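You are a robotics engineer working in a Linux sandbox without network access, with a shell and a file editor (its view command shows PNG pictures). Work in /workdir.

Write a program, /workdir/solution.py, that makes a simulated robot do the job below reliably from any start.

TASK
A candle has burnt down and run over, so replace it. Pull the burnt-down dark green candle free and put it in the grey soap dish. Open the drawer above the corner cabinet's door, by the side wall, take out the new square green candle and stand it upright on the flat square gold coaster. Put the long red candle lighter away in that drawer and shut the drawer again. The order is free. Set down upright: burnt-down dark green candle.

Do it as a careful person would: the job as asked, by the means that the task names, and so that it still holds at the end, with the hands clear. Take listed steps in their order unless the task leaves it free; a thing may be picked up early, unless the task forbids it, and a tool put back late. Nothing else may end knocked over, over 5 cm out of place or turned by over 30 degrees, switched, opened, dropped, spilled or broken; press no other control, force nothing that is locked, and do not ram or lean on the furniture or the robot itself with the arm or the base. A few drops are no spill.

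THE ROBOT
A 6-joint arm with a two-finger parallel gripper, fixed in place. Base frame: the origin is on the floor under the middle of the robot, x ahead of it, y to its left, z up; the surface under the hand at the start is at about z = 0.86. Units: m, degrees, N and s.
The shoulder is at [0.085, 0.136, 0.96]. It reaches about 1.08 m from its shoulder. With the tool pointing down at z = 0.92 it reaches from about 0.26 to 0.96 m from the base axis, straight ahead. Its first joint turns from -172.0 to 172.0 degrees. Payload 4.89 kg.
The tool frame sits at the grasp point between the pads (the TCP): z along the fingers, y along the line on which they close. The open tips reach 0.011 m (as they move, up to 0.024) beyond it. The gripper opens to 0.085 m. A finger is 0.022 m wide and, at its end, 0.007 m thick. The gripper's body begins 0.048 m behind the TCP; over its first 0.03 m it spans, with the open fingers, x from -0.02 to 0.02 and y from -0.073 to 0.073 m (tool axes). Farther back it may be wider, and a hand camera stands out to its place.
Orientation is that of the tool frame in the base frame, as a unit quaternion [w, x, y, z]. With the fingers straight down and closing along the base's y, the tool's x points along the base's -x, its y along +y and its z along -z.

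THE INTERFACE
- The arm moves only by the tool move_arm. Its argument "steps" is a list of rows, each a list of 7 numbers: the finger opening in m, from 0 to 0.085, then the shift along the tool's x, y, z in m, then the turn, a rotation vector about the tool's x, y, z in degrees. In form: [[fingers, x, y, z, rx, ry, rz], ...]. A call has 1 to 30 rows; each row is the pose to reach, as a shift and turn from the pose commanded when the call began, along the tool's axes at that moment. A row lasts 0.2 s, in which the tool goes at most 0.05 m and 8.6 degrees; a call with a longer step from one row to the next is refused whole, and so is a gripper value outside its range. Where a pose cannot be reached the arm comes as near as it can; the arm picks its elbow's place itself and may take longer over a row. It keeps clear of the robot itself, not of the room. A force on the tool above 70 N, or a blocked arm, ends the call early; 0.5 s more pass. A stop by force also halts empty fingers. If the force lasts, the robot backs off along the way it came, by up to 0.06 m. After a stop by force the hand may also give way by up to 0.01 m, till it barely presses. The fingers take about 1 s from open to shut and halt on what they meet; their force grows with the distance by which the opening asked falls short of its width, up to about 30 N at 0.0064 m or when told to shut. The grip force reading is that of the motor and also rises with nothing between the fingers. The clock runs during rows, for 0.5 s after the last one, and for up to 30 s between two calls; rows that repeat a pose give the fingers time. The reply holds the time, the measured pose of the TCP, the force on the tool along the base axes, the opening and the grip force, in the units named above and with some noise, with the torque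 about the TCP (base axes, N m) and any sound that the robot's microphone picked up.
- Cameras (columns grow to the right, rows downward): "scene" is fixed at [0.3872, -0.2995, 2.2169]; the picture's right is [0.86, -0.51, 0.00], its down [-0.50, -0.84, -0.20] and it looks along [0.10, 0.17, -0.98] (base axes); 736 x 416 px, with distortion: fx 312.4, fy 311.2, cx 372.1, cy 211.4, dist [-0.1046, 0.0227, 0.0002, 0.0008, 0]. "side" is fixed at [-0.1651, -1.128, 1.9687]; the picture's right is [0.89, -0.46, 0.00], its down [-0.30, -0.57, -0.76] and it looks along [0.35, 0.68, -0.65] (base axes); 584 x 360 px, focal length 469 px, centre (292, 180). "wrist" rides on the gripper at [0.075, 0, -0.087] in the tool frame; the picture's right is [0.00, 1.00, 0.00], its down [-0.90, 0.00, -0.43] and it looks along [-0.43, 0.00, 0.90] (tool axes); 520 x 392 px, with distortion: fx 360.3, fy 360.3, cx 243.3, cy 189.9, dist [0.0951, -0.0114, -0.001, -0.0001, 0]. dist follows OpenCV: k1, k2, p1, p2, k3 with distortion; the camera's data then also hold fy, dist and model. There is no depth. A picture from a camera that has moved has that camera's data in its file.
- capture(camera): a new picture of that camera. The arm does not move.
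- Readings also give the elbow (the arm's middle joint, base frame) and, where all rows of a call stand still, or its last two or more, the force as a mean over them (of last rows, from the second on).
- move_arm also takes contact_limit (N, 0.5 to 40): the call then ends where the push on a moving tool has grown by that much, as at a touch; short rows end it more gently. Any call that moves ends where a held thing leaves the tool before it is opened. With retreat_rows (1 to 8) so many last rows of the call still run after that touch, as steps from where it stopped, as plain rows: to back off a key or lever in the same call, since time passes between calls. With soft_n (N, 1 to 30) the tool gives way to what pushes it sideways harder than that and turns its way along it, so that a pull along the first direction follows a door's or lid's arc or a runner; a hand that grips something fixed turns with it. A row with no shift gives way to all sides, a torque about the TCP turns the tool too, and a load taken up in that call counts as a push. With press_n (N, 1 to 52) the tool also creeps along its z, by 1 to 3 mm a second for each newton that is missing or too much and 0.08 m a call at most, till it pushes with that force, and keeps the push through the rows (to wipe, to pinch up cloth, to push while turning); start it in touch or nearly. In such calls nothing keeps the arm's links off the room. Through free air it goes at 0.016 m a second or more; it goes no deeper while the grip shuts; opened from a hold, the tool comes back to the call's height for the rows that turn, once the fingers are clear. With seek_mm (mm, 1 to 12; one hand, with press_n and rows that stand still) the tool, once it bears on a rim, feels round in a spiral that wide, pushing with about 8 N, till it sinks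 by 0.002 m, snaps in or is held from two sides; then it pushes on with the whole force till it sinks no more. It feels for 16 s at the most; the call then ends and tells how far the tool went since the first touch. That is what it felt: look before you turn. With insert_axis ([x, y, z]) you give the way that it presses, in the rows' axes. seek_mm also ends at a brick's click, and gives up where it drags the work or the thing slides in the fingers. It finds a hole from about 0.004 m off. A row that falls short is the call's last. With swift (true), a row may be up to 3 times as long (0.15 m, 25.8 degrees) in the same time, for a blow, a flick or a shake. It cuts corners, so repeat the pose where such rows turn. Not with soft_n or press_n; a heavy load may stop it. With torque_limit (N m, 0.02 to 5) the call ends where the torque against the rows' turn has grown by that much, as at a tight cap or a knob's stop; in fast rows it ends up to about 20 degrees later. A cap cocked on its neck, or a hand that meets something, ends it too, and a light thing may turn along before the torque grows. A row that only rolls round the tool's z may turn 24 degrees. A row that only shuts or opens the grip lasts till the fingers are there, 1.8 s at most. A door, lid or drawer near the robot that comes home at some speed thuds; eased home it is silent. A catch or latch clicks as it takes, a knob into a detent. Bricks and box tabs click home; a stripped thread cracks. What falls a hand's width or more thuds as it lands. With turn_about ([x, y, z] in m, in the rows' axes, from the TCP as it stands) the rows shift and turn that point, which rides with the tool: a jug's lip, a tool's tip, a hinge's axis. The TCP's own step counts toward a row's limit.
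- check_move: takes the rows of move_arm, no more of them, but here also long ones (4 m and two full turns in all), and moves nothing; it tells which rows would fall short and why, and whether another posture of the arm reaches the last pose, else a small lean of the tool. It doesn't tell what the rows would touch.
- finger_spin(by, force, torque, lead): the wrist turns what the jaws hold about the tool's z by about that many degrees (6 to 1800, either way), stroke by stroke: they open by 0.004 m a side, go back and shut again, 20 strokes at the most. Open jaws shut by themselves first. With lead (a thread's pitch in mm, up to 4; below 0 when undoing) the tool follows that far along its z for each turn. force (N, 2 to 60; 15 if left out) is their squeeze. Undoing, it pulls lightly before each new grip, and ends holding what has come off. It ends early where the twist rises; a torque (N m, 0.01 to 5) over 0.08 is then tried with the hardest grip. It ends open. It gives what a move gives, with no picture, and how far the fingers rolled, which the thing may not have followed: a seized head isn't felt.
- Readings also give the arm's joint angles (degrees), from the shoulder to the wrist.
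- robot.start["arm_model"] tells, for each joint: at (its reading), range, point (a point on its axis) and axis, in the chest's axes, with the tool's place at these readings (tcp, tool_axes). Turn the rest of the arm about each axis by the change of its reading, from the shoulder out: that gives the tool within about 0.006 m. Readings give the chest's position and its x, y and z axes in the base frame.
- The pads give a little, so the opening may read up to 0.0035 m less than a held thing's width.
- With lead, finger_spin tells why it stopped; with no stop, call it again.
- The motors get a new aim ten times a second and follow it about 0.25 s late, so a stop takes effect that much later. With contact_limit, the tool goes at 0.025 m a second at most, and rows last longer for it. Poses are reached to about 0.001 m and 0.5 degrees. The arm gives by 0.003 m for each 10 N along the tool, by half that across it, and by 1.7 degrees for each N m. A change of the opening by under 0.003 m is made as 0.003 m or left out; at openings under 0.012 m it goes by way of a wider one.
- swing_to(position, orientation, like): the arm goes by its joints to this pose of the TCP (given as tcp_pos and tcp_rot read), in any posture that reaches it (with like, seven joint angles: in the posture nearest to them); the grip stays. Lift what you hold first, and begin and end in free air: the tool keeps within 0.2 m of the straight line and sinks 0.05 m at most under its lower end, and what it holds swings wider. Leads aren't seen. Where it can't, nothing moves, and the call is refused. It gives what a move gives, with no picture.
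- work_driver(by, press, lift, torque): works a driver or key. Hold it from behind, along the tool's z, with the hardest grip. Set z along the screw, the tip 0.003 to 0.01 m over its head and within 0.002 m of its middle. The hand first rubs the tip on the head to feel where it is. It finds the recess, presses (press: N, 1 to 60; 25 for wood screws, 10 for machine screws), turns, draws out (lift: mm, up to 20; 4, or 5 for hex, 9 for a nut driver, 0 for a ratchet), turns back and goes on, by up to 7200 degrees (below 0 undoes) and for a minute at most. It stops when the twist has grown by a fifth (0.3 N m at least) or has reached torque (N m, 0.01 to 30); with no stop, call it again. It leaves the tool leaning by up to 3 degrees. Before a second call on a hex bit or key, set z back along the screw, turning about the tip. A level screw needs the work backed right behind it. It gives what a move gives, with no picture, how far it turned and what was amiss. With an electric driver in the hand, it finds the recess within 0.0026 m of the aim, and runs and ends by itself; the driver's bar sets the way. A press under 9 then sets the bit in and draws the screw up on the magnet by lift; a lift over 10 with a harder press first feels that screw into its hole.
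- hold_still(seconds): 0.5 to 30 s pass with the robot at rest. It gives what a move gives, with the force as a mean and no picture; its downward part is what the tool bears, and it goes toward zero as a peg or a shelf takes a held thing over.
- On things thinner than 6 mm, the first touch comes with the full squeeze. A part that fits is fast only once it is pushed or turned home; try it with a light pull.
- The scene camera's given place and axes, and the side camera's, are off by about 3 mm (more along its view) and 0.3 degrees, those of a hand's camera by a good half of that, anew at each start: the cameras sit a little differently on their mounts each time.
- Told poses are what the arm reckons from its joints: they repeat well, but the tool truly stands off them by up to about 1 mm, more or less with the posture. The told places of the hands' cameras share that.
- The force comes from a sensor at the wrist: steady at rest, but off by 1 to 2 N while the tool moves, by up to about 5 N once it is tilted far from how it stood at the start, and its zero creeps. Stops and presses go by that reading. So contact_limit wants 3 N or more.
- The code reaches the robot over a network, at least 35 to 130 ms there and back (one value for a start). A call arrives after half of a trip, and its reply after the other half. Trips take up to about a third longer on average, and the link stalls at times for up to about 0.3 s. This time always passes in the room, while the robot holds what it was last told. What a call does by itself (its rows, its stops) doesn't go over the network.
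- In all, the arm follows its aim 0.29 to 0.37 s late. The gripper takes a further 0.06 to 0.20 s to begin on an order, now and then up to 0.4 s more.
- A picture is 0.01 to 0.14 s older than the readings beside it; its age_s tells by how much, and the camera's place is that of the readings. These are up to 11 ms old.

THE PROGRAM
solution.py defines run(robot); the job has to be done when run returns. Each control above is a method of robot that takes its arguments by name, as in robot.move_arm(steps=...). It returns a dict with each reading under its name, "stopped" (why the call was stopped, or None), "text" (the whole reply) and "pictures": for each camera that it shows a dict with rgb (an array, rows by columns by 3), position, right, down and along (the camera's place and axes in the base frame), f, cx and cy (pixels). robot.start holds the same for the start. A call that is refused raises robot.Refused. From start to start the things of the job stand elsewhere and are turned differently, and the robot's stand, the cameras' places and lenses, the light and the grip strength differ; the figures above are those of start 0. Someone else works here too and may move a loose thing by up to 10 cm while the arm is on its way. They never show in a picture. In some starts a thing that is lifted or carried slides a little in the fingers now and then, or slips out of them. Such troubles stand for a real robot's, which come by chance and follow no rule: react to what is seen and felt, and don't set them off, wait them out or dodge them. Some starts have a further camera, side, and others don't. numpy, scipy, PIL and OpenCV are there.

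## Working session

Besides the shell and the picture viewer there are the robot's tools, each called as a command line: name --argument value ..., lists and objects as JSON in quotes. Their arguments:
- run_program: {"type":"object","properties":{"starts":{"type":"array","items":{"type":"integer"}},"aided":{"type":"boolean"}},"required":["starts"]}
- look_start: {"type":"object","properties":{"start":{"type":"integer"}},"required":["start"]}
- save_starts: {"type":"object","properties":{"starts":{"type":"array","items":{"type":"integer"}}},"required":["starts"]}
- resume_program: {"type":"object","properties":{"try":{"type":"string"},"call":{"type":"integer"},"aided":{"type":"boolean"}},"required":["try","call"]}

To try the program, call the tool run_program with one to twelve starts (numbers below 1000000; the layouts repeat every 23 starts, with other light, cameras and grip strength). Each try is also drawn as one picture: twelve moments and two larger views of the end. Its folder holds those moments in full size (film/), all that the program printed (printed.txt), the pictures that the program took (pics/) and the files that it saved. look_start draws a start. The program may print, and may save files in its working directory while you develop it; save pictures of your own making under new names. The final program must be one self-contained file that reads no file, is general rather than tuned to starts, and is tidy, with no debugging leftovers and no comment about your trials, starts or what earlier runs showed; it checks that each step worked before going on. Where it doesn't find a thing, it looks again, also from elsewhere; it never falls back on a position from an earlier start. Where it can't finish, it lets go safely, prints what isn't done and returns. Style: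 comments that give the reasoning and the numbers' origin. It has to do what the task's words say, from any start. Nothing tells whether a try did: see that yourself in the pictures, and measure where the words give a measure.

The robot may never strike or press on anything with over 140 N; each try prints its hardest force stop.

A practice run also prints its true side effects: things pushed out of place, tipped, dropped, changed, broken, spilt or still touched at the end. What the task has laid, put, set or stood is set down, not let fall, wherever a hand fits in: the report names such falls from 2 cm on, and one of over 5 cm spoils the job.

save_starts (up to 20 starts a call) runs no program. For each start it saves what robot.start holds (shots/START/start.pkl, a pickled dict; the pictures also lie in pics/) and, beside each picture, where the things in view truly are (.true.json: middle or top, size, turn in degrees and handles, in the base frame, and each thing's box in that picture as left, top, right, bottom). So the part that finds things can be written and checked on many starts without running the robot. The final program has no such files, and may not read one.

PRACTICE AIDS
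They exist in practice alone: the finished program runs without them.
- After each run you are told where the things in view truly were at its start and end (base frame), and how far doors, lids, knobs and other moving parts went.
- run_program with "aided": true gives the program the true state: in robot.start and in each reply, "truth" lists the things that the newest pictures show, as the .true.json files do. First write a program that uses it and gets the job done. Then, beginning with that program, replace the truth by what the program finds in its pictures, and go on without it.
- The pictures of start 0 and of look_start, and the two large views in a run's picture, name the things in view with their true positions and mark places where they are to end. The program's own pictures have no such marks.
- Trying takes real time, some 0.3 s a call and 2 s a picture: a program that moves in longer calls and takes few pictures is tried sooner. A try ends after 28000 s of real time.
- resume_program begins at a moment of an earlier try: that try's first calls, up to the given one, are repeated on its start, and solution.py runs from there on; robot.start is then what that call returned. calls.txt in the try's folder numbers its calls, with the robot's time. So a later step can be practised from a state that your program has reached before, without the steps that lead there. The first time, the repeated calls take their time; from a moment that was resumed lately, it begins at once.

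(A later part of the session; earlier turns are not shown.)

run_program --starts '[0,1,2,4,5,6,7,8,9,10,11,12]' --aided true

```text
start 0: the program ran to its end; ended at 198 s after 129 calls; force stops 0; side effects: none; picture: runs/010_start0/film.png
truly, at the start (base frame, m): burnt-down candle middle [0.938, 0.271, 0.894], turned -81.0 degrees; soap dish middle [0.537, -0.031, 0.872], turned 8.0 degrees; corner cabinet drawer middle [0.817, 0.032, 0.737], slid to 0.0 (shut 0.0, open 0.615); candle coaster middle [0.938, 0.273, 0.861], turned -81.0 degrees; candle lighter middle [0.327, 0.41, 0.87], turned 67.0 degrees; small dish middle [0.707, 0.149, 0.875], turned -45.0 degrees; plastic scraper middle [0.586, 0.254, 0.867], turned -41.0 degrees; bath oil cap middle [0.799, 0.247, 0.975], turned -80.0 degrees; soap pump middle [0.755, 0.301, 1.003], slid to -0.0 (shut 0.0, open 0.009); bath oil bottle middle [0.799, 0.247, 0.919], turned -80.0 degrees; mouthwash cap middle [0.732, 0.35, 0.97], turned -85.0 degrees; hand soap bottle middle [0.757, 0.301, 0.924], turned -72.0 degrees; hair dryer middle [0.923, 0.019, 0.883], turned -45.0 degrees; mouthwash bottle middle [0.732, 0.35, 0.918], turned -85.0 degrees
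truly, at the end (base frame, m): burnt-down candle middle [0.537, -0.031, 0.901], turned 4.0 degrees; soap dish middle [0.537, -0.031, 0.872], turned 8.0 degrees; corner cabinet drawer middle [0.817, 0.032, 0.737], slid to -0.0 (shut 0.0, open 0.615); new square candle middle [0.938, 0.273, 0.897], turned -177.0 degrees; candle lighter middle [0.791, 0.062, 0.729], turned -45.0 degrees; vanity light switch middle [0.661, -0.519, 1.175], turned to 25.0 degrees (shut -25.0, open 25.0)
truly, parts that move: corner cabinet drawer slides from 0 (shut) to 615 (open) mm: 0 at the start, 0 to 397.8 on the way, -0 at the end; soap pump slides from 0 (shut) to 9 (open) mm: -0 at the start, -0 to -0 on the way, -0 at the end; vanity light switch turns from -25 (shut) to 25 (open) degrees: 25 at the start, 25 to 25 on the way, 25 at the end; corner cabinet door turns from 0 (shut) to 108 (open) degrees: 0 at the start, 0 to 0 on the way, 0 at the end; top vanity drawer slides from 0 (shut) to 615 (open) mm: 0 at the start, 0 to 0 on the way, 0 at the end; lighter button slides from 0 (shut) to 5 (open) mm: -0 at the start, -0 to -0 on the way, -0 at the end; lighter safety slide slides from 0 (shut) to 10 (open) mm: 0 at the start, 0 to 0 on the way, 0 at the end; second vanity drawer slides from 0 (shut) to 615 (open) mm: 0 at the start, 0 to 0 on the way, 0 at the end
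retry lighter [-0.6916  0.2546  0.87  ] 0

start 1: the program ran to its end; ended at 174 s after 112 calls; force stops 0; side effects: none; picture: runs/010_start1/film.png
truly, at the start (base frame, m): burnt-down candle middle [1.009, 0.271, 0.894], turned -81.0 degrees; soap dish middle [0.696, 0.021, 0.872], turned 178.0 degrees; corner cabinet drawer middle [0.887, 0.032, 0.737], slid to 0.0 (shut 0.0, open 0.615); candle coaster middle [1.008, 0.273, 0.861], turned -81.0 degrees; candle lighter middle [0.455, 0.365, 0.87], turned 161.0 degrees
truly, at the end (base frame, m): burnt-down candle middle [0.696, 0.021, 0.901], turned -7.0 degrees; soap dish middle [0.696, 0.021, 0.872], turned 178.0 degrees; corner cabinet drawer middle [0.887, 0.032, 0.737], slid to -0.0 (shut 0.0, open 0.615); new square candle middle [1.009, 0.274, 0.897], turned -75.0 degrees; candle coaster middle [1.008, 0.273, 0.861], turned -81.0 degrees; candle lighter middle [0.861, 0.062, 0.729], turned -45.0 degrees; vanity light switch middle [0.732, -0.519, 1.175], turned to 25.0 degrees (shut -25.0, open 25.0)
truly, parts that move: corner cabinet drawer slides from 0 (shut) to 615 (open) mm: 0 at the start, 0 to 397.7 on the way, -0 at the end; vanity light switch turns from -25 (shut) to 25 (open) degrees: 25 at the start, 25 to 25 on the way, 25 at the end; corner cabinet door turns from 0 (shut) to 108 (open) degrees: 0 at the start, 0 to 0 on the way, 0 at the end; top vanity drawer slides from 0 (shut) to 615 (open) mm: 0 at the start, 0 to 0 on the way, 0 at the end; soap pump slides from 0 (shut) to 9 (open) mm: -0 at the start, -0 to -0 on the way, -0 at the end; lighter button slides from 0 (shut) to 5 (open) mm: -0 at the start, -0 to -0 on the way, -0 at the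 end; lighter safety slide slides from 0 (shut) to 10 (open) mm: 0 at the start, 0 to 0 on the way, 0 at the end; second vanity drawer slides from 0 (shut) to 615 (open) mm: 0 at the start, 0 to 0 on the way, 0 at the end

start 2: the program ran to its end; ended at 173 s after 111 calls; force stops 0; side effects: none; picture: runs/010_start2/film.png
truly, at the start (base frame, m): burnt-down candle middle [1.009, 0.2, 0.894], turned -81.0 degrees; soap dish middle [0.639, -0.116, 0.872], turned 35.0 degrees; corner cabinet drawer middle [0.887, -0.039, 0.737], slid to 0.0 (shut 0.0, open 0.615); candle coaster middle [1.008, 0.202, 0.861], turned -81.0 degrees; candle lighter middle [0.31, 0.266, 0.87], turned -162.0 degrees; candle lid middle [0.651, 0.403, 0.923], turned -45.0 degrees; lighter button middle [0.328, 0.272, 0.884], slid to -0.0 (shut 0.0, open 0.005); candle snuffer middle [0.476, 0.462, 0.877], turned 133.0 degrees; jar candle middle [0.651, 0.403, 0.893], turned -45.0 degrees; plastic scraper middle [0.657, 0.183, 0.867], turned -41.0 degrees; tealight holder middle [0.576, 0.484, 0.873], turned -45.0 degrees; mouthwash cap middle [0.802, 0.279, 0.97], turned -85.0 degrees; soap pump middle [0.826, 0.23, 1.003], slid to -0.0 (shut 0.0, open 0.009); spray bottle middle [0.566, 0.601, 0.995], turned -60.0 degrees; mouthwash bottle middle [0.802, 0.279, 0.918], turned -85.0 degrees; top vanity drawer middle [0.51, 0.34, 0.742], slid to 0.0 (shut 0.0, open 0.615)
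truly, at the end (base frame, m): burnt-down candle middle [0.639, -0.117, 0.901], turned 34.0 degrees; soap dish middle [0.639, -0.116, 0.872], turned 35.0 degrees; corner cabinet drawer middle [0.887, -0.039, 0.737], slid to -0.0 (shut 0.0, open 0.615); new square candle middle [1.008, 0.202, 0.897], turned -80.0 degrees; candle coaster middle [1.008, 0.202, 0.861], turned -81.0 degrees; candle lighter middle [0.862, -0.009, 0.729], turned 135.0 degrees; vanity light switch middle [0.732, -0.59, 1.175], turned to 25.0 degrees (shut -25.0, open 25.0)
truly, parts that move: corner cabinet drawer slides from 0 (shut) to 615 (open) mm: 0 at the start, 0 to 398.4 on the way, -0 at the end; lighter button slides from 0 (shut) to 5 (open) mm: -0 at the start, -0 to -0 on the way, -0 at the end; soap pump slides from 0 (shut) to 9 (open) mm: -0 at the start, -0 to -0 on the way, -0 at the end; top vanity drawer slides from 0 (shut) to 615 (open) mm: 0 at the start, 0 to 0 on the way, 0 at the end; vanity light switch turns from -25 (shut) to 25 (open) degrees: 25 at the start, 25 to 25 on the way, 25 at the end; corner cabinet door turns from 0 (shut) to 108 (open) degrees: 0 at the start, 0 to 0 on the way, 0 at the end; lighter safety slide slides from 0 (shut) to 10 (open) mm: 0 at the start, 0 to 0 on the way, 0 at the end; second vanity drawer slides from 0 (shut) to 615 (open) mm: 0 at the start, 0 to 0 on the way, 0 at the end

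start 4: the program ran to its end; ended at 177 s after 113 calls; force stops 0; side effects: none; picture: runs/010_start4/film.png
truly, at the start (base frame, m): burnt-down candle middle [1.009, 0.342, 0.894], turned -81.0 degrees; soap dish middle [0.481, 0.248, 0.872], turned -108.0 degrees; corner cabinet drawer middle [0.887, 0.103, 0.737], slid to 0.0 (shut 0.0, open 0.615); candle coaster middle [1.008, 0.343, 0.861], turned -81.0 degrees; candle lighter middle [0.46, 0.395, 0.87], turned 34.0 degrees; vanity light switch middle [0.732, -0.449, 1.175], turned to 25.0 degrees (shut -25.0, open 25.0)
truly, at the end (base frame, m): burnt-down candle middle [0.48, 0.249, 0.901], turned -106.0 degrees; soap dish middle [0.481, 0.248, 0.872], turned -108.0 degrees; corner cabinet drawer middle [0.887, 0.103, 0.737], slid to -0.0 (shut 0.0, open 0.615); new square candle middle [1.009, 0.342, 0.897], turned 96.0 degrees; candle coaster middle [1.008, 0.343, 0.861], turned -81.0 degrees; candle lighter middle [0.861, 0.133, 0.729], turned -45.0 degrees; vanity light switch middle [0.732, -0.449, 1.175], turned to 25.0 degrees (shut -25.0, open 25.0)
truly, parts that move: corner cabinet drawer slides from 0 (shut) to 615 (open) mm: 0 at the start, 0 to 398.3 on the way, -0 at the end; vanity light switch turns from -25 (shut) to 25 (open) degrees: 25 at the start, 25 to 25 on the way, 25 at the end; corner cabinet door turns from 0 (shut) to 108 (open) degrees: 0 at the start, 0 to 0 on the way, 0 at the end; lighter button slides from 0 (shut) to 5 (open) mm: -0 at the start, -0 to -0 on the way, -0 at the end; top vanity drawer slides from 0 (shut) to 615 (open) mm: 0 at the start, 0 to 0 on the way, 0 at the end; soap pump slides from 0 (shut) to 9 (open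) mm: -0 at the start, -0 to -0 on the way, -0 at the end; lighter safety slide slides from 0 (shut) to 10 (open) mm: 0 at the start, 0 to 0 on the way, 0 at the end; second vanity drawer slides from 0 (shut) to 615 (open) mm: 0 at the start, 0 to 0 on the way, 0 at the end

start 5: the program ran to its end; ended at 182 s after 113 calls; force stops 0; side effects: none; picture: runs/010_start5/film.png
truly, at the start (base frame, m): burnt-down candle middle [1.009, 0.2, 0.894], turned -81.0 degrees; soap dish middle [0.574, -0.011, 0.872], turned -138.0 degrees; corner cabinet drawer middle [0.887, -0.039, 0.737], slid to 0.0 (shut 0.0, open 0.615); candle coaster middle [1.008, 0.202, 0.861], turned -81.0 degrees; candle lighter middle [0.485, 0.243, 0.87], turned -140.0 degrees; vanity light switch middle [0.732, -0.59, 1.175], turned to 25.0 degrees (shut -25.0, open 25.0)
truly, at the end (base frame, m): burnt-down candle middle [0.575, -0.012, 0.901], turned 41.0 degrees; soap dish middle [0.574, -0.011, 0.872], turned -138.0 degrees; corner cabinet drawer middle [0.887, -0.039, 0.737], slid to 0.0 (shut 0.0, open 0.615); new square candle middle [1.009, 0.202, 0.897], turned -80.0 degrees; candle coaster middle [1.008, 0.202, 0.861], turned -81.0 degrees; candle lighter middle [0.862, -0.008, 0.729], turned 135.0 degrees; vanity light switch middle [0.732, -0.59, 1.175], turned to 25.0 degrees (shut -25.0, open 25.0)
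truly, parts that move: corner cabinet drawer slides from 0 (shut) to 615 (open) mm: 0 at the start, 0 to 398.1 on the way, 0 at the end; vanity light switch turns from -25 (shut) to 25 (open) degrees: 25 at the start, 25 to 25 on the way, 25 at the end; corner cabinet door turns from 0 (shut) to 108 (open) degrees: 0 at the start, 0 to 0 on the way, 0 at the end; lighter button slides from 0 (shut) to 5 (open) mm: -0 at the start, -0 to -0 on the way, -0 at the end; soap pump slides from 0 (shut) to 9 (open) mm: -0 at the start, -0 to -0 on the way, -0 at the end; lighter safety slide slides from 0 (shut) to 10 (open) mm: 0 at the start, 0 to 0 on the way, 0 at the end; top vanity drawer slides from 0 (shut) to 615 (open) mm: 0 at the start, 0 to 0 on the way, 0 at the end

start 6: the program ran to its end; ended at 208 s after 117 calls; force stops 0; side effects: none; picture: runs/010_start6/film.png
truly, at the start (base frame, m): burnt-down candle middle [1.009, 0.412, 0.894], turned -81.0 degrees; soap dish middle [0.421, 0.416, 0.872], turned 18.0 degrees; corner cabinet drawer middle [0.887, 0.173, 0.737], slid to 0.0 (shut 0.0, open 0.615); candle coaster middle [1.008, 0.414, 0.861], turned -81.0 degrees; candle lighter middle [0.37, 0.513, 0.87], turned -139.0 degrees; plastic scraper middle [0.657, 0.395, 0.867], turned -41.0 degrees; lighter button middle [0.385, 0.526, 0.884], slid to -0.0 (shut 0.0, open 0.005); lighter safety slide middle [0.422, 0.559, 0.882], slid to 0.0 (shut 0.0, open 0.01); soap pump middle [0.826, 0.442, 1.003], slid to -0.0 (shut 0.0, open 0.009); mouthwash cap middle [0.802, 0.492, 0.97], turned -85.0 degrees; candle lid middle [0.651, 0.615, 0.923], turned -45.0 degrees; small dish middle [0.778, 0.29, 0.875], turned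 -45.0 degrees; jar candle middle [0.651, 0.615, 0.893], turned -45.0 degrees; bath oil cap middle [0.869, 0.388, 0.975], turned -80.0 degrees; mouthwash bottle middle [0.802, 0.492, 0.918], turned -85.0 degrees; hand soap bottle middle [0.828, 0.443, 0.924], turned -72.0 degrees
truly, at the end (base frame, m): burnt-down candle middle [0.42, 0.416, 0.901], turned -163.0 degrees; soap dish middle [0.421, 0.416, 0.872], turned 18.0 degrees; corner cabinet drawer middle [0.887, 0.173, 0.737], slid to -0.0 (shut 0.0, open 0.615); new square candle middle [1.01, 0.415, 0.897], turned -171.0 degrees; candle coaster middle [1.008, 0.414, 0.861], turned -81.0 degrees; candle lighter middle [0.862, 0.205, 0.729], turned 135.0 degrees; vanity light switch middle [0.732, -0.378, 1.175], turned to 25.0 degrees (shut -25.0, open 25.0)
truly, parts that move: corner cabinet drawer slides from 0 (shut) to 615 (open) mm: 0 at the start, 0 to 398.1 on the way, -0 at the end; lighter button slides from 0 (shut) to 5 (open) mm: -0 at the start, -0 to -0 on the way, -0 at the end; lighter safety slide slides from 0 (shut) to 10 (open) mm: 0 at the start, 0 to 0 on the way, 0 at the end; soap pump slides from 0 (shut) to 9 (open) mm: -0 at the start, -0 to -0 on the way, -0 at the end; vanity light switch turns from -25 (shut) to 25 (open) degrees: 25 at the start, 25 to 25 on the way, 25 at the end; corner cabinet door turns from 0 (shut) to 108 (open) degrees: 0 at the start, 0 to 0 on the way, 0 at the end; top vanity drawer slides from 0 (shut) to 615 (open) mm: 0 at the start, 0 to 0 on the way, 0 at the end; second vanity drawer slides from 0 (shut) to 615 (open) mm: 0 at the start, 0 to 0 on the way, 0 at the end

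start 7: the program crashed; ended at 92 s after 66 calls; force stops 0; side effects: none; picture: runs/010_start7/film.png
truly, at the start (base frame, m): burnt-down candle middle [0.938, 0.271, 0.894], turned -81.0 degrees; soap dish middle [0.587, 0.026, 0.872], turned 44.0 degrees; corner cabinet drawer middle [0.817, 0.032, 0.737], slid to 0.0 (shut 0.0, open 0.615); candle coaster middle [0.938, 0.273, 0.861], turned -81.0 degrees; candle lighter middle [0.338, 0.256, 0.87], turned 37.0 degrees; small dish middle [0.707, 0.149, 0.875], turned -45.0 degrees; plastic scraper middle [0.586, 0.254, 0.867], turned -41.0 degrees; soap pump middle [0.755, 0.301, 1.003], slid to -0.0 (shut 0.0, open 0.009); bath oil cap middle [0.799, 0.247, 0.975], turned -80.0 degrees; mouthwash cap middle [0.732, 0.35, 0.97], turned -85.0 degrees; hand soap bottle middle [0.757, 0.301, 0.924], turned -72.0 degrees; bath oil bottle middle [0.799, 0.247, 0.919], turned -80.0 degrees; mouthwash bottle middle [0.732, 0.35, 0.918], turned -85.0 degrees
truly, at the end (base frame, m): burnt-down candle middle [0.938, 0.271, 0.894], turned -81.0 degrees; soap dish middle [0.587, 0.026, 0.872], turned 44.0 degrees; corner cabinet drawer middle [0.535, -0.25, 0.737], slid to 0.398 (shut 0.0, open 0.615); new square candle middle [0.529, -0.488, 0.754], turned -101.0 degrees; candle coaster middle [0.938, 0.273, 0.861], turned -81.0 degrees; candle lighter middle [0.508, -0.22, 0.729], turned -45.0 degrees; corner cabinet drawer inside top [0.586, -0.199, 0.72], turned -45.0 degrees; bath oil cap middle [0.799, 0.247, 0.975], turned -80.0 degrees; wax drip middle [0.925, 0.309, 0.861], turned -81.0 degrees; wax slab middle [0.953, 0.214, 0.865], turned -81.0 degrees; wax lump middle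 [0.897, 0.234, 0.862], turned -81.0 degrees; face wash tube middle [0.849, 0.385, 0.935], turned 164.0 degrees; wax run middle [1.018, 0.274, 0.862], turned -81.0 degrees; bath oil bottle middle [0.799, 0.247, 0.919], turned -80.0 degrees; soap pump middle [0.755, 0.301, 1.003], slid to -0.0 (shut 0.0, open 0.009); toothbrush middle [0.864, 0.442, 0.959], turned -157.0 degrees
truly, parts that move: corner cabinet drawer slides from 0 (shut) to 615 (open) mm: 0 at the start, 0 to 398 on the way, 398 at the end; soap pump slides from 0 (shut) to 9 (open) mm: -0 at the start, -0 to -0 on the way, -0 at the end; vanity light switch turns from -25 (shut) to 25 (open) degrees: 25 at the start, 25 to 25 on the way, 25 at the end; corner cabinet door turns from 0 (shut) to 108 (open) degrees: 0 at the start, 0 to 0 on the way, 0 at the end; top vanity drawer slides from 0 (shut) to 615 (open) mm: 0 at the start, 0 to 0 on the way, 0 at the end; lighter button slides from 0 (shut) to 5 (open) mm: -0 at the start, -0 to -0 on the way, -0 at the end; lighter safety slide slides from 0 (shut) to 10 (open) mm: 0 at the start, 0 to 0 on the way, 0 at the end; second vanity drawer slides from 0 (shut) to 615 (open) mm: 0 at the start, 0 to 0 on the way, 0 at the end
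STOP 86.9 stopped in row 3: the held thing left the tool; the commande
retry stub [-0.0834  0.5671  0.894 ] 0
Traceback (most recent call last):
  File "solution.py", line 298, in run
    h.travel((at_height(h.p,1.05),h.R),over(gate))
    ~~~~~~~~^^^^^^^^^^^^^^^^^^^^^^^^^^^^^^^^^^^^^^
  File "solution.py", line 150, in travel
    raise Trouble("a pose is out of reach")
<run_path>.Trouble: a pose is out of reach

start 8: the program ran to its end; ended at 185 s after 114 calls; force stops 0; side effects: none; picture: runs/010_start8/film.png
truly, at the start (base frame, m): burnt-down candle middle [1.009, 0.342, 0.894], turned -81.0 degrees; soap dish middle [0.331, 0.324, 0.872], turned -81.0 degrees; corner cabinet drawer middle [0.887, 0.103, 0.737], slid to 0.0 (shut 0.0, open 0.615); candle lighter middle [0.469, 0.432, 0.87], turned 145.0 degrees
truly, at the end (base frame, m): burnt-down candle middle [0.33, 0.324, 0.901], turned -80.0 degrees; soap dish middle [0.331, 0.324, 0.872], turned -81.0 degrees; corner cabinet drawer middle [0.887, 0.103, 0.737], slid to 0.0 (shut 0.0, open 0.615); new square candle middle [1.009, 0.342, 0.897], turned 96.0 degrees; candle lighter middle [0.862, 0.133, 0.729], turned -45.0 degrees; vanity light switch middle [0.732, -0.449, 1.175], turned to 25.0 degrees (shut -25.0, open 25.0)
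truly, parts that move: corner cabinet drawer slides from 0 (shut) to 615 (open) mm: 0 at the start, 0 to 398.2 on the way, 0 at the end; vanity light switch turns from -25 (shut) to 25 (open) degrees: 25 at the start, 25 to 25 on the way, 25 at the end; corner cabinet door turns from 0 (shut) to 108 (open) degrees: 0 at the start, 0 to 0 on the way, 0 at the end; soap pump slides from 0 (shut) to 9 (open) mm: -0 at the start, -0 to -0 on the way, -0 at the end; top vanity drawer slides from 0 (shut) to 615 (open) mm: 0 at the start, 0 to 0 on the way, 0 at the end; lighter button slides from 0 (shut) to 5 (open) mm: -0 at the start, -0 to -0 on the way, -0 at the end; lighter safety slide slides from 0 (shut) to 10 (open) mm: 0 at the start, 0 to 0 on the way, 0 at the end; second vanity drawer slides from 0 (shut) to 615 (open) mm: 0 at the start, 0 to 0 on the way, 0 at the end

start 9: the program ran to its end; ended at 171 s after 112 calls; force stops 0; side effects: none; picture: runs/010_start9/film.png
truly, at the start (base frame, m): burnt-down candle middle [0.422, 0.905, 0.894], turned -36.0 degrees; soap dish middle [-0.009, 0.494, 0.872], turned -149.0 degrees; corner cabinet drawer middle [0.505, 0.65, 0.737], slid to 0.0 (shut 0.0, open 0.615); candle coaster middle [0.421, 0.906, 0.861], turned -36.0 degrees; candle lighter middle [0.22, 0.538, 0.87], turned 7.0 degrees; lighter safety slide middle [0.151, 0.529, 0.882], slid to 0.0 (shut 0.0, open 0.01); lighter button middle [0.201, 0.535, 0.884], slid to -0.0 (shut 0.0, open 0.005); plastic scraper middle [0.185, 0.644, 0.867], turned 4.0 degrees; candle lid middle [0.025, 0.795, 0.923], turned 0.0 degrees; soap pump middle [0.272, 0.797, 1.003], slid to -0.0 (shut 0.0, open 0.009); mouthwash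 cap middle [0.22, 0.815, 0.97], turned -40.0 degrees; jar candle middle [0.025, 0.795, 0.893], turned 0.0 degrees; candle snuffer middle [-0.14, 0.713, 0.877], turned 178.0 degrees; small dish middle [0.345, 0.655, 0.875], turned 0.0 degrees; mouthwash bottle middle [0.22, 0.815, 0.918], turned -40.0 degrees; bath oil cap middle [0.341, 0.789, 0.975], turned -35.0 degrees
truly, at the end (base frame, m): burnt-down candle middle [-0.009, 0.494, 0.901], turned -149.0 degrees; soap dish middle [-0.009, 0.494, 0.872], turned -149.0 degrees; corner cabinet drawer middle [0.505, 0.65, 0.737], slid to 0.0 (shut 0.0, open 0.615); new square candle middle [0.421, 0.906, 0.897], turned -36.0 degrees; candle coaster middle [0.421, 0.906, 0.861], turned -36.0 degrees; candle lighter middle [0.466, 0.652, 0.729], turned 0.0 degrees; vanity light switch middle [0.785, 0.15, 1.175], turned to 25.0 degrees (shut -25.0, open 25.0)
truly, parts that move: corner cabinet drawer slides from 0 (shut) to 615 (open) mm: 0 at the start, 0 to 397.8 on the way, 0 at the end; lighter safety slide slides from 0 (shut) to 10 (open) mm: 0 at the start, 0 to 0 on the way, 0 at the end; lighter button slides from 0 (shut) to 5 (open) mm: -0 at the start, -0 to -0 on the way, -0 at the end; soap pump slides from 0 (shut) to 9 (open) mm: -0 at the start, -0 to -0 on the way, -0 at the end; vanity light switch turns from -25 (shut) to 25 (open) degrees: 25 at the start, 25 to 25 on the way, 25 at the end; corner cabinet door turns from 0 (shut) to 108 (open) degrees: 0 at the start, 0 to 0 on the way, 0 at the end; top vanity drawer slides from 0 (shut) to 615 (open) mm: 0 at the start, 0 to 0 on the way, 0 at the end; spray bottle trigger turns from 0 (shut) to 20 (open) degrees: -0 at the start, -0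 to -0 on the way, -0 at the end

start 10: the program ran to its end; ended at 181 s after 113 calls; force stops 0; side effects: none; picture: runs/010_start10/film.png
truly, at the start (base frame, m): burnt-down candle middle [1.009, 0.342, 0.894], turned -81.0 degrees; soap dish middle [0.508, 0.144, 0.872], turned 166.0 degrees; corner cabinet drawer middle [0.887, 0.103, 0.737], slid to 0.0 (shut 0.0, open 0.615); candle coaster middle [1.008, 0.343, 0.861], turned -81.0 degrees; candle lighter middle [0.446, 0.428, 0.87], turned -160.0 degrees; vanity light switch middle [0.732, -0.449, 1.175], turned to 25.0 degrees (shut -25.0, open 25.0)
truly, at the end (base frame, m): burnt-down candle middle [0.508, 0.145, 0.901], turned 167.0 degrees; soap dish middle [0.508, 0.144, 0.872], turned 166.0 degrees; corner cabinet drawer middle [0.887, 0.103, 0.737], slid to 0.0 (shut 0.0, open 0.615); new square candle middle [1.009, 0.343, 0.897], turned -84.0 degrees; candle coaster middle [1.008, 0.343, 0.861], turned -81.0 degrees; candle lighter middle [0.861, 0.133, 0.729], turned 135.0 degrees; vanity light switch middle [0.732, -0.449, 1.175], turned to 25.0 degrees (shut -25.0, open 25.0)
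truly, parts that move: corner cabinet drawer slides from 0 (shut) to 615 (open) mm: 0 at the start, 0 to 397.2 on the way, 0 at the end; vanity light switch turns from -25 (shut) to 25 (open) degrees: 25 at the start, 25 to 25 on the way, 25 at the end; corner cabinet door turns from 0 (shut) to 108 (open) degrees: 0 at the start, 0 to 0 on the way, 0 at the end; lighter button slides from 0 (shut) to 5 (open) mm: -0 at the start, -0 to -0 on the way, -0 at the end; top vanity drawer slides from 0 (shut) to 615 (open) mm: 0 at the start, 0 to 0 on the way, 0 at the end; lighter safety slide slides from 0 (shut) to 10 (open) mm: 0 at the start, 0 to 0 on the way, 0 at the end; candle warmer switch slides from 0 (shut) to 17 (open) mm: 0 at the start, 0 to 0 on the way, 0 at the end; second vanity drawer slides from 0 (shut) to 615 (open) mm: 0 at the start, 0 to 0 on the way, 0 at the end

start 11: the program ran to its end; ended at 188 s after 113 calls; force stops 0; side effects: none; picture: runs/010_start11/film.png
truly, at the start (base frame, m): burnt-down candle middle [0.973, 0.306, 0.894], turned -81.0 degrees; soap dish middle [0.404, 0.305, 0.872], turned 132.0 degrees; corner cabinet drawer middle [0.852, 0.067, 0.737], slid to 0.0 (shut 0.0, open 0.615); candle coaster middle [0.973, 0.308, 0.861], turned -81.0 degrees; candle lighter middle [0.256, 0.457, 0.87], turned 109.0 degrees; lighter safety slide middle [0.279, 0.391, 0.882], slid to 0.0 (shut 0.0, open 0.01); lighter button middle [0.263, 0.439, 0.884], slid to -0.0 (shut 0.0, open 0.005); candle snuffer middle [0.44, 0.568, 0.877], turned 133.0 degrees; candle lid middle [0.615, 0.509, 0.923], turned -45.0 degrees; plastic scraper middle [0.622, 0.289, 0.867], turned -41.0 degrees; jar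 candle middle [0.615, 0.509, 0.893], turned -45.0 degrees; tealight holder middle [0.541, 0.59, 0.873], turned -45.0 degrees; top vanity drawer middle [0.474, 0.446, 0.742], slid to 0.0 (shut 0.0, open 0.615); spray bottle trigger middle [0.512, 0.739, 1.085], turned to -0.0 degrees (shut 0.0, open 20.0); mouthwash cap middle [0.767, 0.386, 0.97], turned -85.0 degrees; spray bottle middle [0.53, 0.707, 0.995], turned -60.0 degrees
truly, at the end (base frame, m): burnt-down candle middle [0.403, 0.306, 0.901], turned 136.0 degrees; soap dish middle [0.404, 0.305, 0.872], turned 132.0 degrees; corner cabinet drawer middle [0.852, 0.067, 0.737], slid to -0.0 (shut 0.0, open 0.615); new square candle middle [0.973, 0.308, 0.897], turned -176.0 degrees; candle coaster middle [0.973, 0.308, 0.861], turned -81.0 degrees; candle lighter middle [0.827, 0.098, 0.729], turned -45.0 degrees; vanity light switch middle [0.697, -0.484, 1.175], turned to 25.0 degrees (shut -25.0, open 25.0)
truly, parts that move: corner cabinet drawer slides from 0 (shut) to 615 (open) mm: 0 at the start, 0 to 397.7 on the way, -0 at the end; lighter safety slide slides from 0 (shut) to 10 (open) mm: 0 at the start, 0 to 0 on the way, 0 at the end; lighter button slides from 0 (shut) to 5 (open) mm: -0 at the start, -0 to -0 on the way, -0 at the end; top vanity drawer slides from 0 (shut) to 615 (open) mm: 0 at the start, 0 to 0 on the way, 0 at the end; spray bottle trigger turns from 0 (shut) to 20 (open) degrees: -0 at the start, -0 to -0 on the way, -0 at the end; vanity light switch turns from -25 (shut) to 25 (open) degrees: 25 at the start, 25 to 25 on the way, 25 at the end; corner cabinet door turns from 0 (shut) to 108 (open) degrees: 0 at the start, 0 to 0 on the way, 0 at the end; second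 vanity drawer slides from 0 (shut) to 615 (open) mm: 0 at the start, 0 to 0 on the way, 0 at the end

start 12: the program ran to its end; ended at 203 s after 117 calls; force stops 0; side effects: none; picture: runs/010_start12/film.png
truly, at the start (base frame, m): burnt-down candle middle [1.009, 0.342, 0.894], turned -81.0 degrees; soap dish middle [0.578, 0.132, 0.872], turned 43.0 degrees; corner cabinet drawer middle [0.887, 0.103, 0.737], slid to 0.0 (shut 0.0, open 0.615); candle coaster middle [1.008, 0.343, 0.861], turned -81.0 degrees; candle lighter middle [0.416, 0.41, 0.87], turned -94.0 degrees; plastic scraper middle [0.657, 0.325, 0.867], turned -41.0 degrees; small dish middle [0.778, 0.22, 0.875], turned -45.0 degrees; soap pump middle [0.826, 0.372, 1.003], slid to -0.0 (shut 0.0, open 0.009)
truly, at the end (base frame, m): burnt-down candle middle [0.577, 0.132, 0.901], turned -135.0 degrees; soap dish middle [0.578, 0.132, 0.872], turned 43.0 degrees; corner cabinet drawer middle [0.887, 0.103, 0.737], slid to -0.0 (shut 0.0, open 0.615); new square candle middle [1.009, 0.343, 0.897], turned -84.0 degrees; candle coaster middle [1.008, 0.343, 0.861], turned -81.0 degrees; candle lighter middle [0.861, 0.133, 0.729], turned 135.0 degrees; vanity light switch middle [0.732, -0.449, 1.175], turned to 25.0 degrees (shut -25.0, open 25.0)
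truly, parts that move: corner cabinet drawer slides from 0 (shut) to 615 (open) mm: 0 at the start, 0 to 398.8 on the way, -0 at the end; soap pump slides from 0 (shut) to 9 (open) mm: -0 at the start, -0 to -0 on the way, -0 at the end; vanity light switch turns from -25 (shut) to 25 (open) degrees: 25 at the start, 25 to 25 on the way, 25 at the end; corner cabinet door turns from 0 (shut) to 108 (open) degrees: 0 at the start, 0 to 0 on the way, 0 at the end; lighter button slides from 0 (shut) to 5 (open) mm: -0 at the start, -0 to -0 on the way, -0 at the end; top vanity drawer slides from 0 (shut) to 615 (open) mm: 0 at the start, 0 to 0 on the way, 0 at the end; lighter safety slide slides from 0 (shut) to 10 (open) mm: 0 at the start, 0 to 0 on the way, 0 at the end; second vanity drawer slides from 0 (shut) to 615 (open) mm: 0 at the start, 0 to 0 on the way, 0 at the end
```

```bash
cd /workdir && grep -n -A40 'far ' runs/010_start7/log.txt | cut -c1-260 | head -80
```

```text
43:  move t 52.2 p [ 0.4795 -0.1909  0.7466] q [-41.4  24.9 130.7 155.7  90.    3.3] F [0.3, 0.3, 0.2] M [-0.09, 0.01, -0.03] w 0.0281 gf 24.7 stopped in row 11: the force on the tool changed by as much as was asked; the commanded pose now lies on the row's li
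44-  grip t 53.7 p [ 0.4795 -0.1908  0.7466] q [-41.4  24.9 130.7 155.7  90.    3.3] F [0.1, 0.2, 0.3] M [-0.03, 0.03, -0.03] w 0.0451 gf 0.0
45-  move t 56.0 p [ 0.4798 -0.1912  0.9799] q [-41.4  -2.1 116.7 114.7  90.    3.3] F [-0.3, 0.4, -0.4] M [-0.04, -0.05, -0.04] w 0.0451 gf 0.1
46-  look 15 wrist lighterput
47-TRUE candle lighter [-0.0403 -0.0841  0.729 ] (-45.0, 0) [-0.0398 -0.0008  0.251 ]
48-  look 16 scene lighterput
49:far 15.0 10
50-  move t 61.3 p [0.7602 0.0714 1.0494] q [ -6.3  23.1  78.6 110.9  86.7 159.2] F [-0.3, 0.0, 1.0] M [0.0, 0.0, -0.02] w 0.0852 gf 0.1
51-  move t 63.3 p [0.8752 0.2545 1.0906] q [  8.   48.1  31.9  89.9  89.  173.4] F [0.5, 0.2, 0.9] M [-0.01, 0.1, -0.01] w 0.0852 gf 0.1
52-  look 17 wrist stub1
53-  move t 64.8 p [0.9328 0.271  1.0307] q [  8.4  63.4  12.   86.2  88.2 173.3] F [0.1, 0.4, 1.3] M [-0.07, 0.08, -0.03] w 0.0852 gf 0.0
54-  look 18 wrist stub2
55-  move t 66.1 p [0.9143 0.2649 0.9703] q [  8.4  55.5  35.9 101.7  89.1 173.1] F [0.2, -0.1, 0.5] M [0.03, 0.04, -0.03] w 0.0852 gf 0.1
56-  look 19 wrist stub3
57-TRUE burnt-down candle [-0.0834  0.5671  0.894 ] (-81.0, 0) [ 0.0105 -0.0001  0.0794]
58-  move t 69.2 p [0.9321 0.2704 0.9142] q [  8.5  61.   33.4 104.2  88.8 173.8] F [0.2, -0.1, 1.0] M [0.0, 0.05, 0.01] w 0.0852 gf 0.0
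59-  move t 70.8 p [0.9337 0.2704 0.8904] q [  8.5  61.9  35.1 106.9  88.8 173.8] F [0.3, 0.4, 0.7] M [-0.06, 0.06, -0.03] w 0.0852 gf 0.2
60-  look 20 wrist stub4
61-  grip t 73.2 p [0.9335 0.2716 0.891 ] q [  8.5  61.8  35.3 107.   88.6 173.8] F [-0.2, 2.9, 2.5] M [0.08, 0.03, -0.05] w 0.0619 gf 24.8
62-  look 21 wrist stubheld
63-TRUE burnt-down candle [-0.0834  0.5671  0.894 ] (-81.0, 0) [ 0.0047  0.0017 -0.0022]
64-  move t 74.8 p [0.9334 0.2716 0.8911] q [  8.5  61.8  35.2 106.9  88.7 173.9] F [0.5, 3.3, -2.1] M [0.0, -0.04, -0.13] w 0.0619 gf 24.4
65-  move t 76.3 p [0.9334 0.2716 0.8913] q [  8.5  61.9  35.1 106.7  88.9 174.1] F [0.9, 3.3, -7.8] M [-0.01, -0.03, -0.23] w 0.0619 gf 23.3
66-  move t 77.8 p [0.9335 0.2716 0.8924] q [  8.6  61.9  34.8 106.5  89.  174.5] F [1.6, 4.0, -11.7] M [-0.11, -0.09, -0.4] w 0.0612 gf 23.9
67-  move t 79.3 p [0.9333 0.2718 0.8935] q [  8.6  61.9  34.7 106.3  89.1 174.5] F [2.0, 3.7, -13.4] M [-0.1, -0.1, -0.4] w 0.0612 gf 22.7
68-  move t 81.4 p [0.9335 0.2727 0.9051] q [  8.6  61.3  34.3 105.9  88.7 174.1] F [0.3, 6.9, -0.1] M [0.0, 0.01, -0.32] w 0.0557 gf 24.3
69-  move t 82.9 p [0.9335 0.2727 0.9052] q [  8.6  61.3  34.3 105.9  88.7 174.1] F [0.9, 6.8, -5.1] M [-0.01, -0.02, -0.32] w 0.0557 gf 24.3
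70-  move t 84.4 p [0.9335 0.2727 0.9053] q [  8.6  61.3  34.2 105.7  88.7 174.1] F [1.2, 6.4, -9.8] M [0.07, -0.08, -0.33] w 0.0557 gf 23.6
71-  move t 85.8 p [0.9338 0.2729 0.9077] q [  8.5  61.3  33.9 105.4  88.5 174.1] F [2.7, 7.3, -10.3] M [0.03, -0.02, -0.36] w 0.0545 gf 21.8
72-  move t 86.9 p [0.9337 0.2689 0.9663] q [  8.4  61.   25.8  96.8  88.9 173.1] F [0.3, 0.4, 0.6] M [-0.07, 0.08, -0.04] w 0.0072 gf 0.9 stopped in row 3: the held thing left the tool; the commanded pose is now the measured one
73-  look 22 wrist stubheld
74-TRUE burnt-down candle [-0.0834  0.5671  0.894 ] (-81.0, 0) [-0.0079 -0.001   0.072 ]
75-  grip t 88.0 p [0.9337 0.2691 0.966 ] q [  8.4  61.1  25.6  96.6  88.9 173.1] F [0.2, 0.0, -0.2] M [-0.01, 0.03, -0.04] w 0.0 gf 19.6
76-  grip t 90.3 p [0.9337 0.269  0.9661] q [  8.4  61.1  25.6  96.6  88.9 173.1] F [-0.1, -0.1, -0.2] M [0.01, -0.01, -0.05] w 0.0756 gf 0.1
77-  move t 91.4 p [0.9335 0.2681 1.0202] q [  8.4  64.4  11.1  85.5  88.9 173. ] F [-0.3, 0.5, 0.1] M [-0.06, -0.04, -0.03] w 0.0756 gf 0.0
78-  look 23 wrist stubput
79-TRUE burnt-down candle [-0.0834  0.5671  0.894 ] (-81.0, 0) [-0.017  -0.002   0.1251]
80-TRUE soap dish [-0.1584  0.1457  0.872 ] (44.0, 0) [-0.418   0.1414  0.0769]
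81-  look 24 scene stubput
82:far 15.0 10
```

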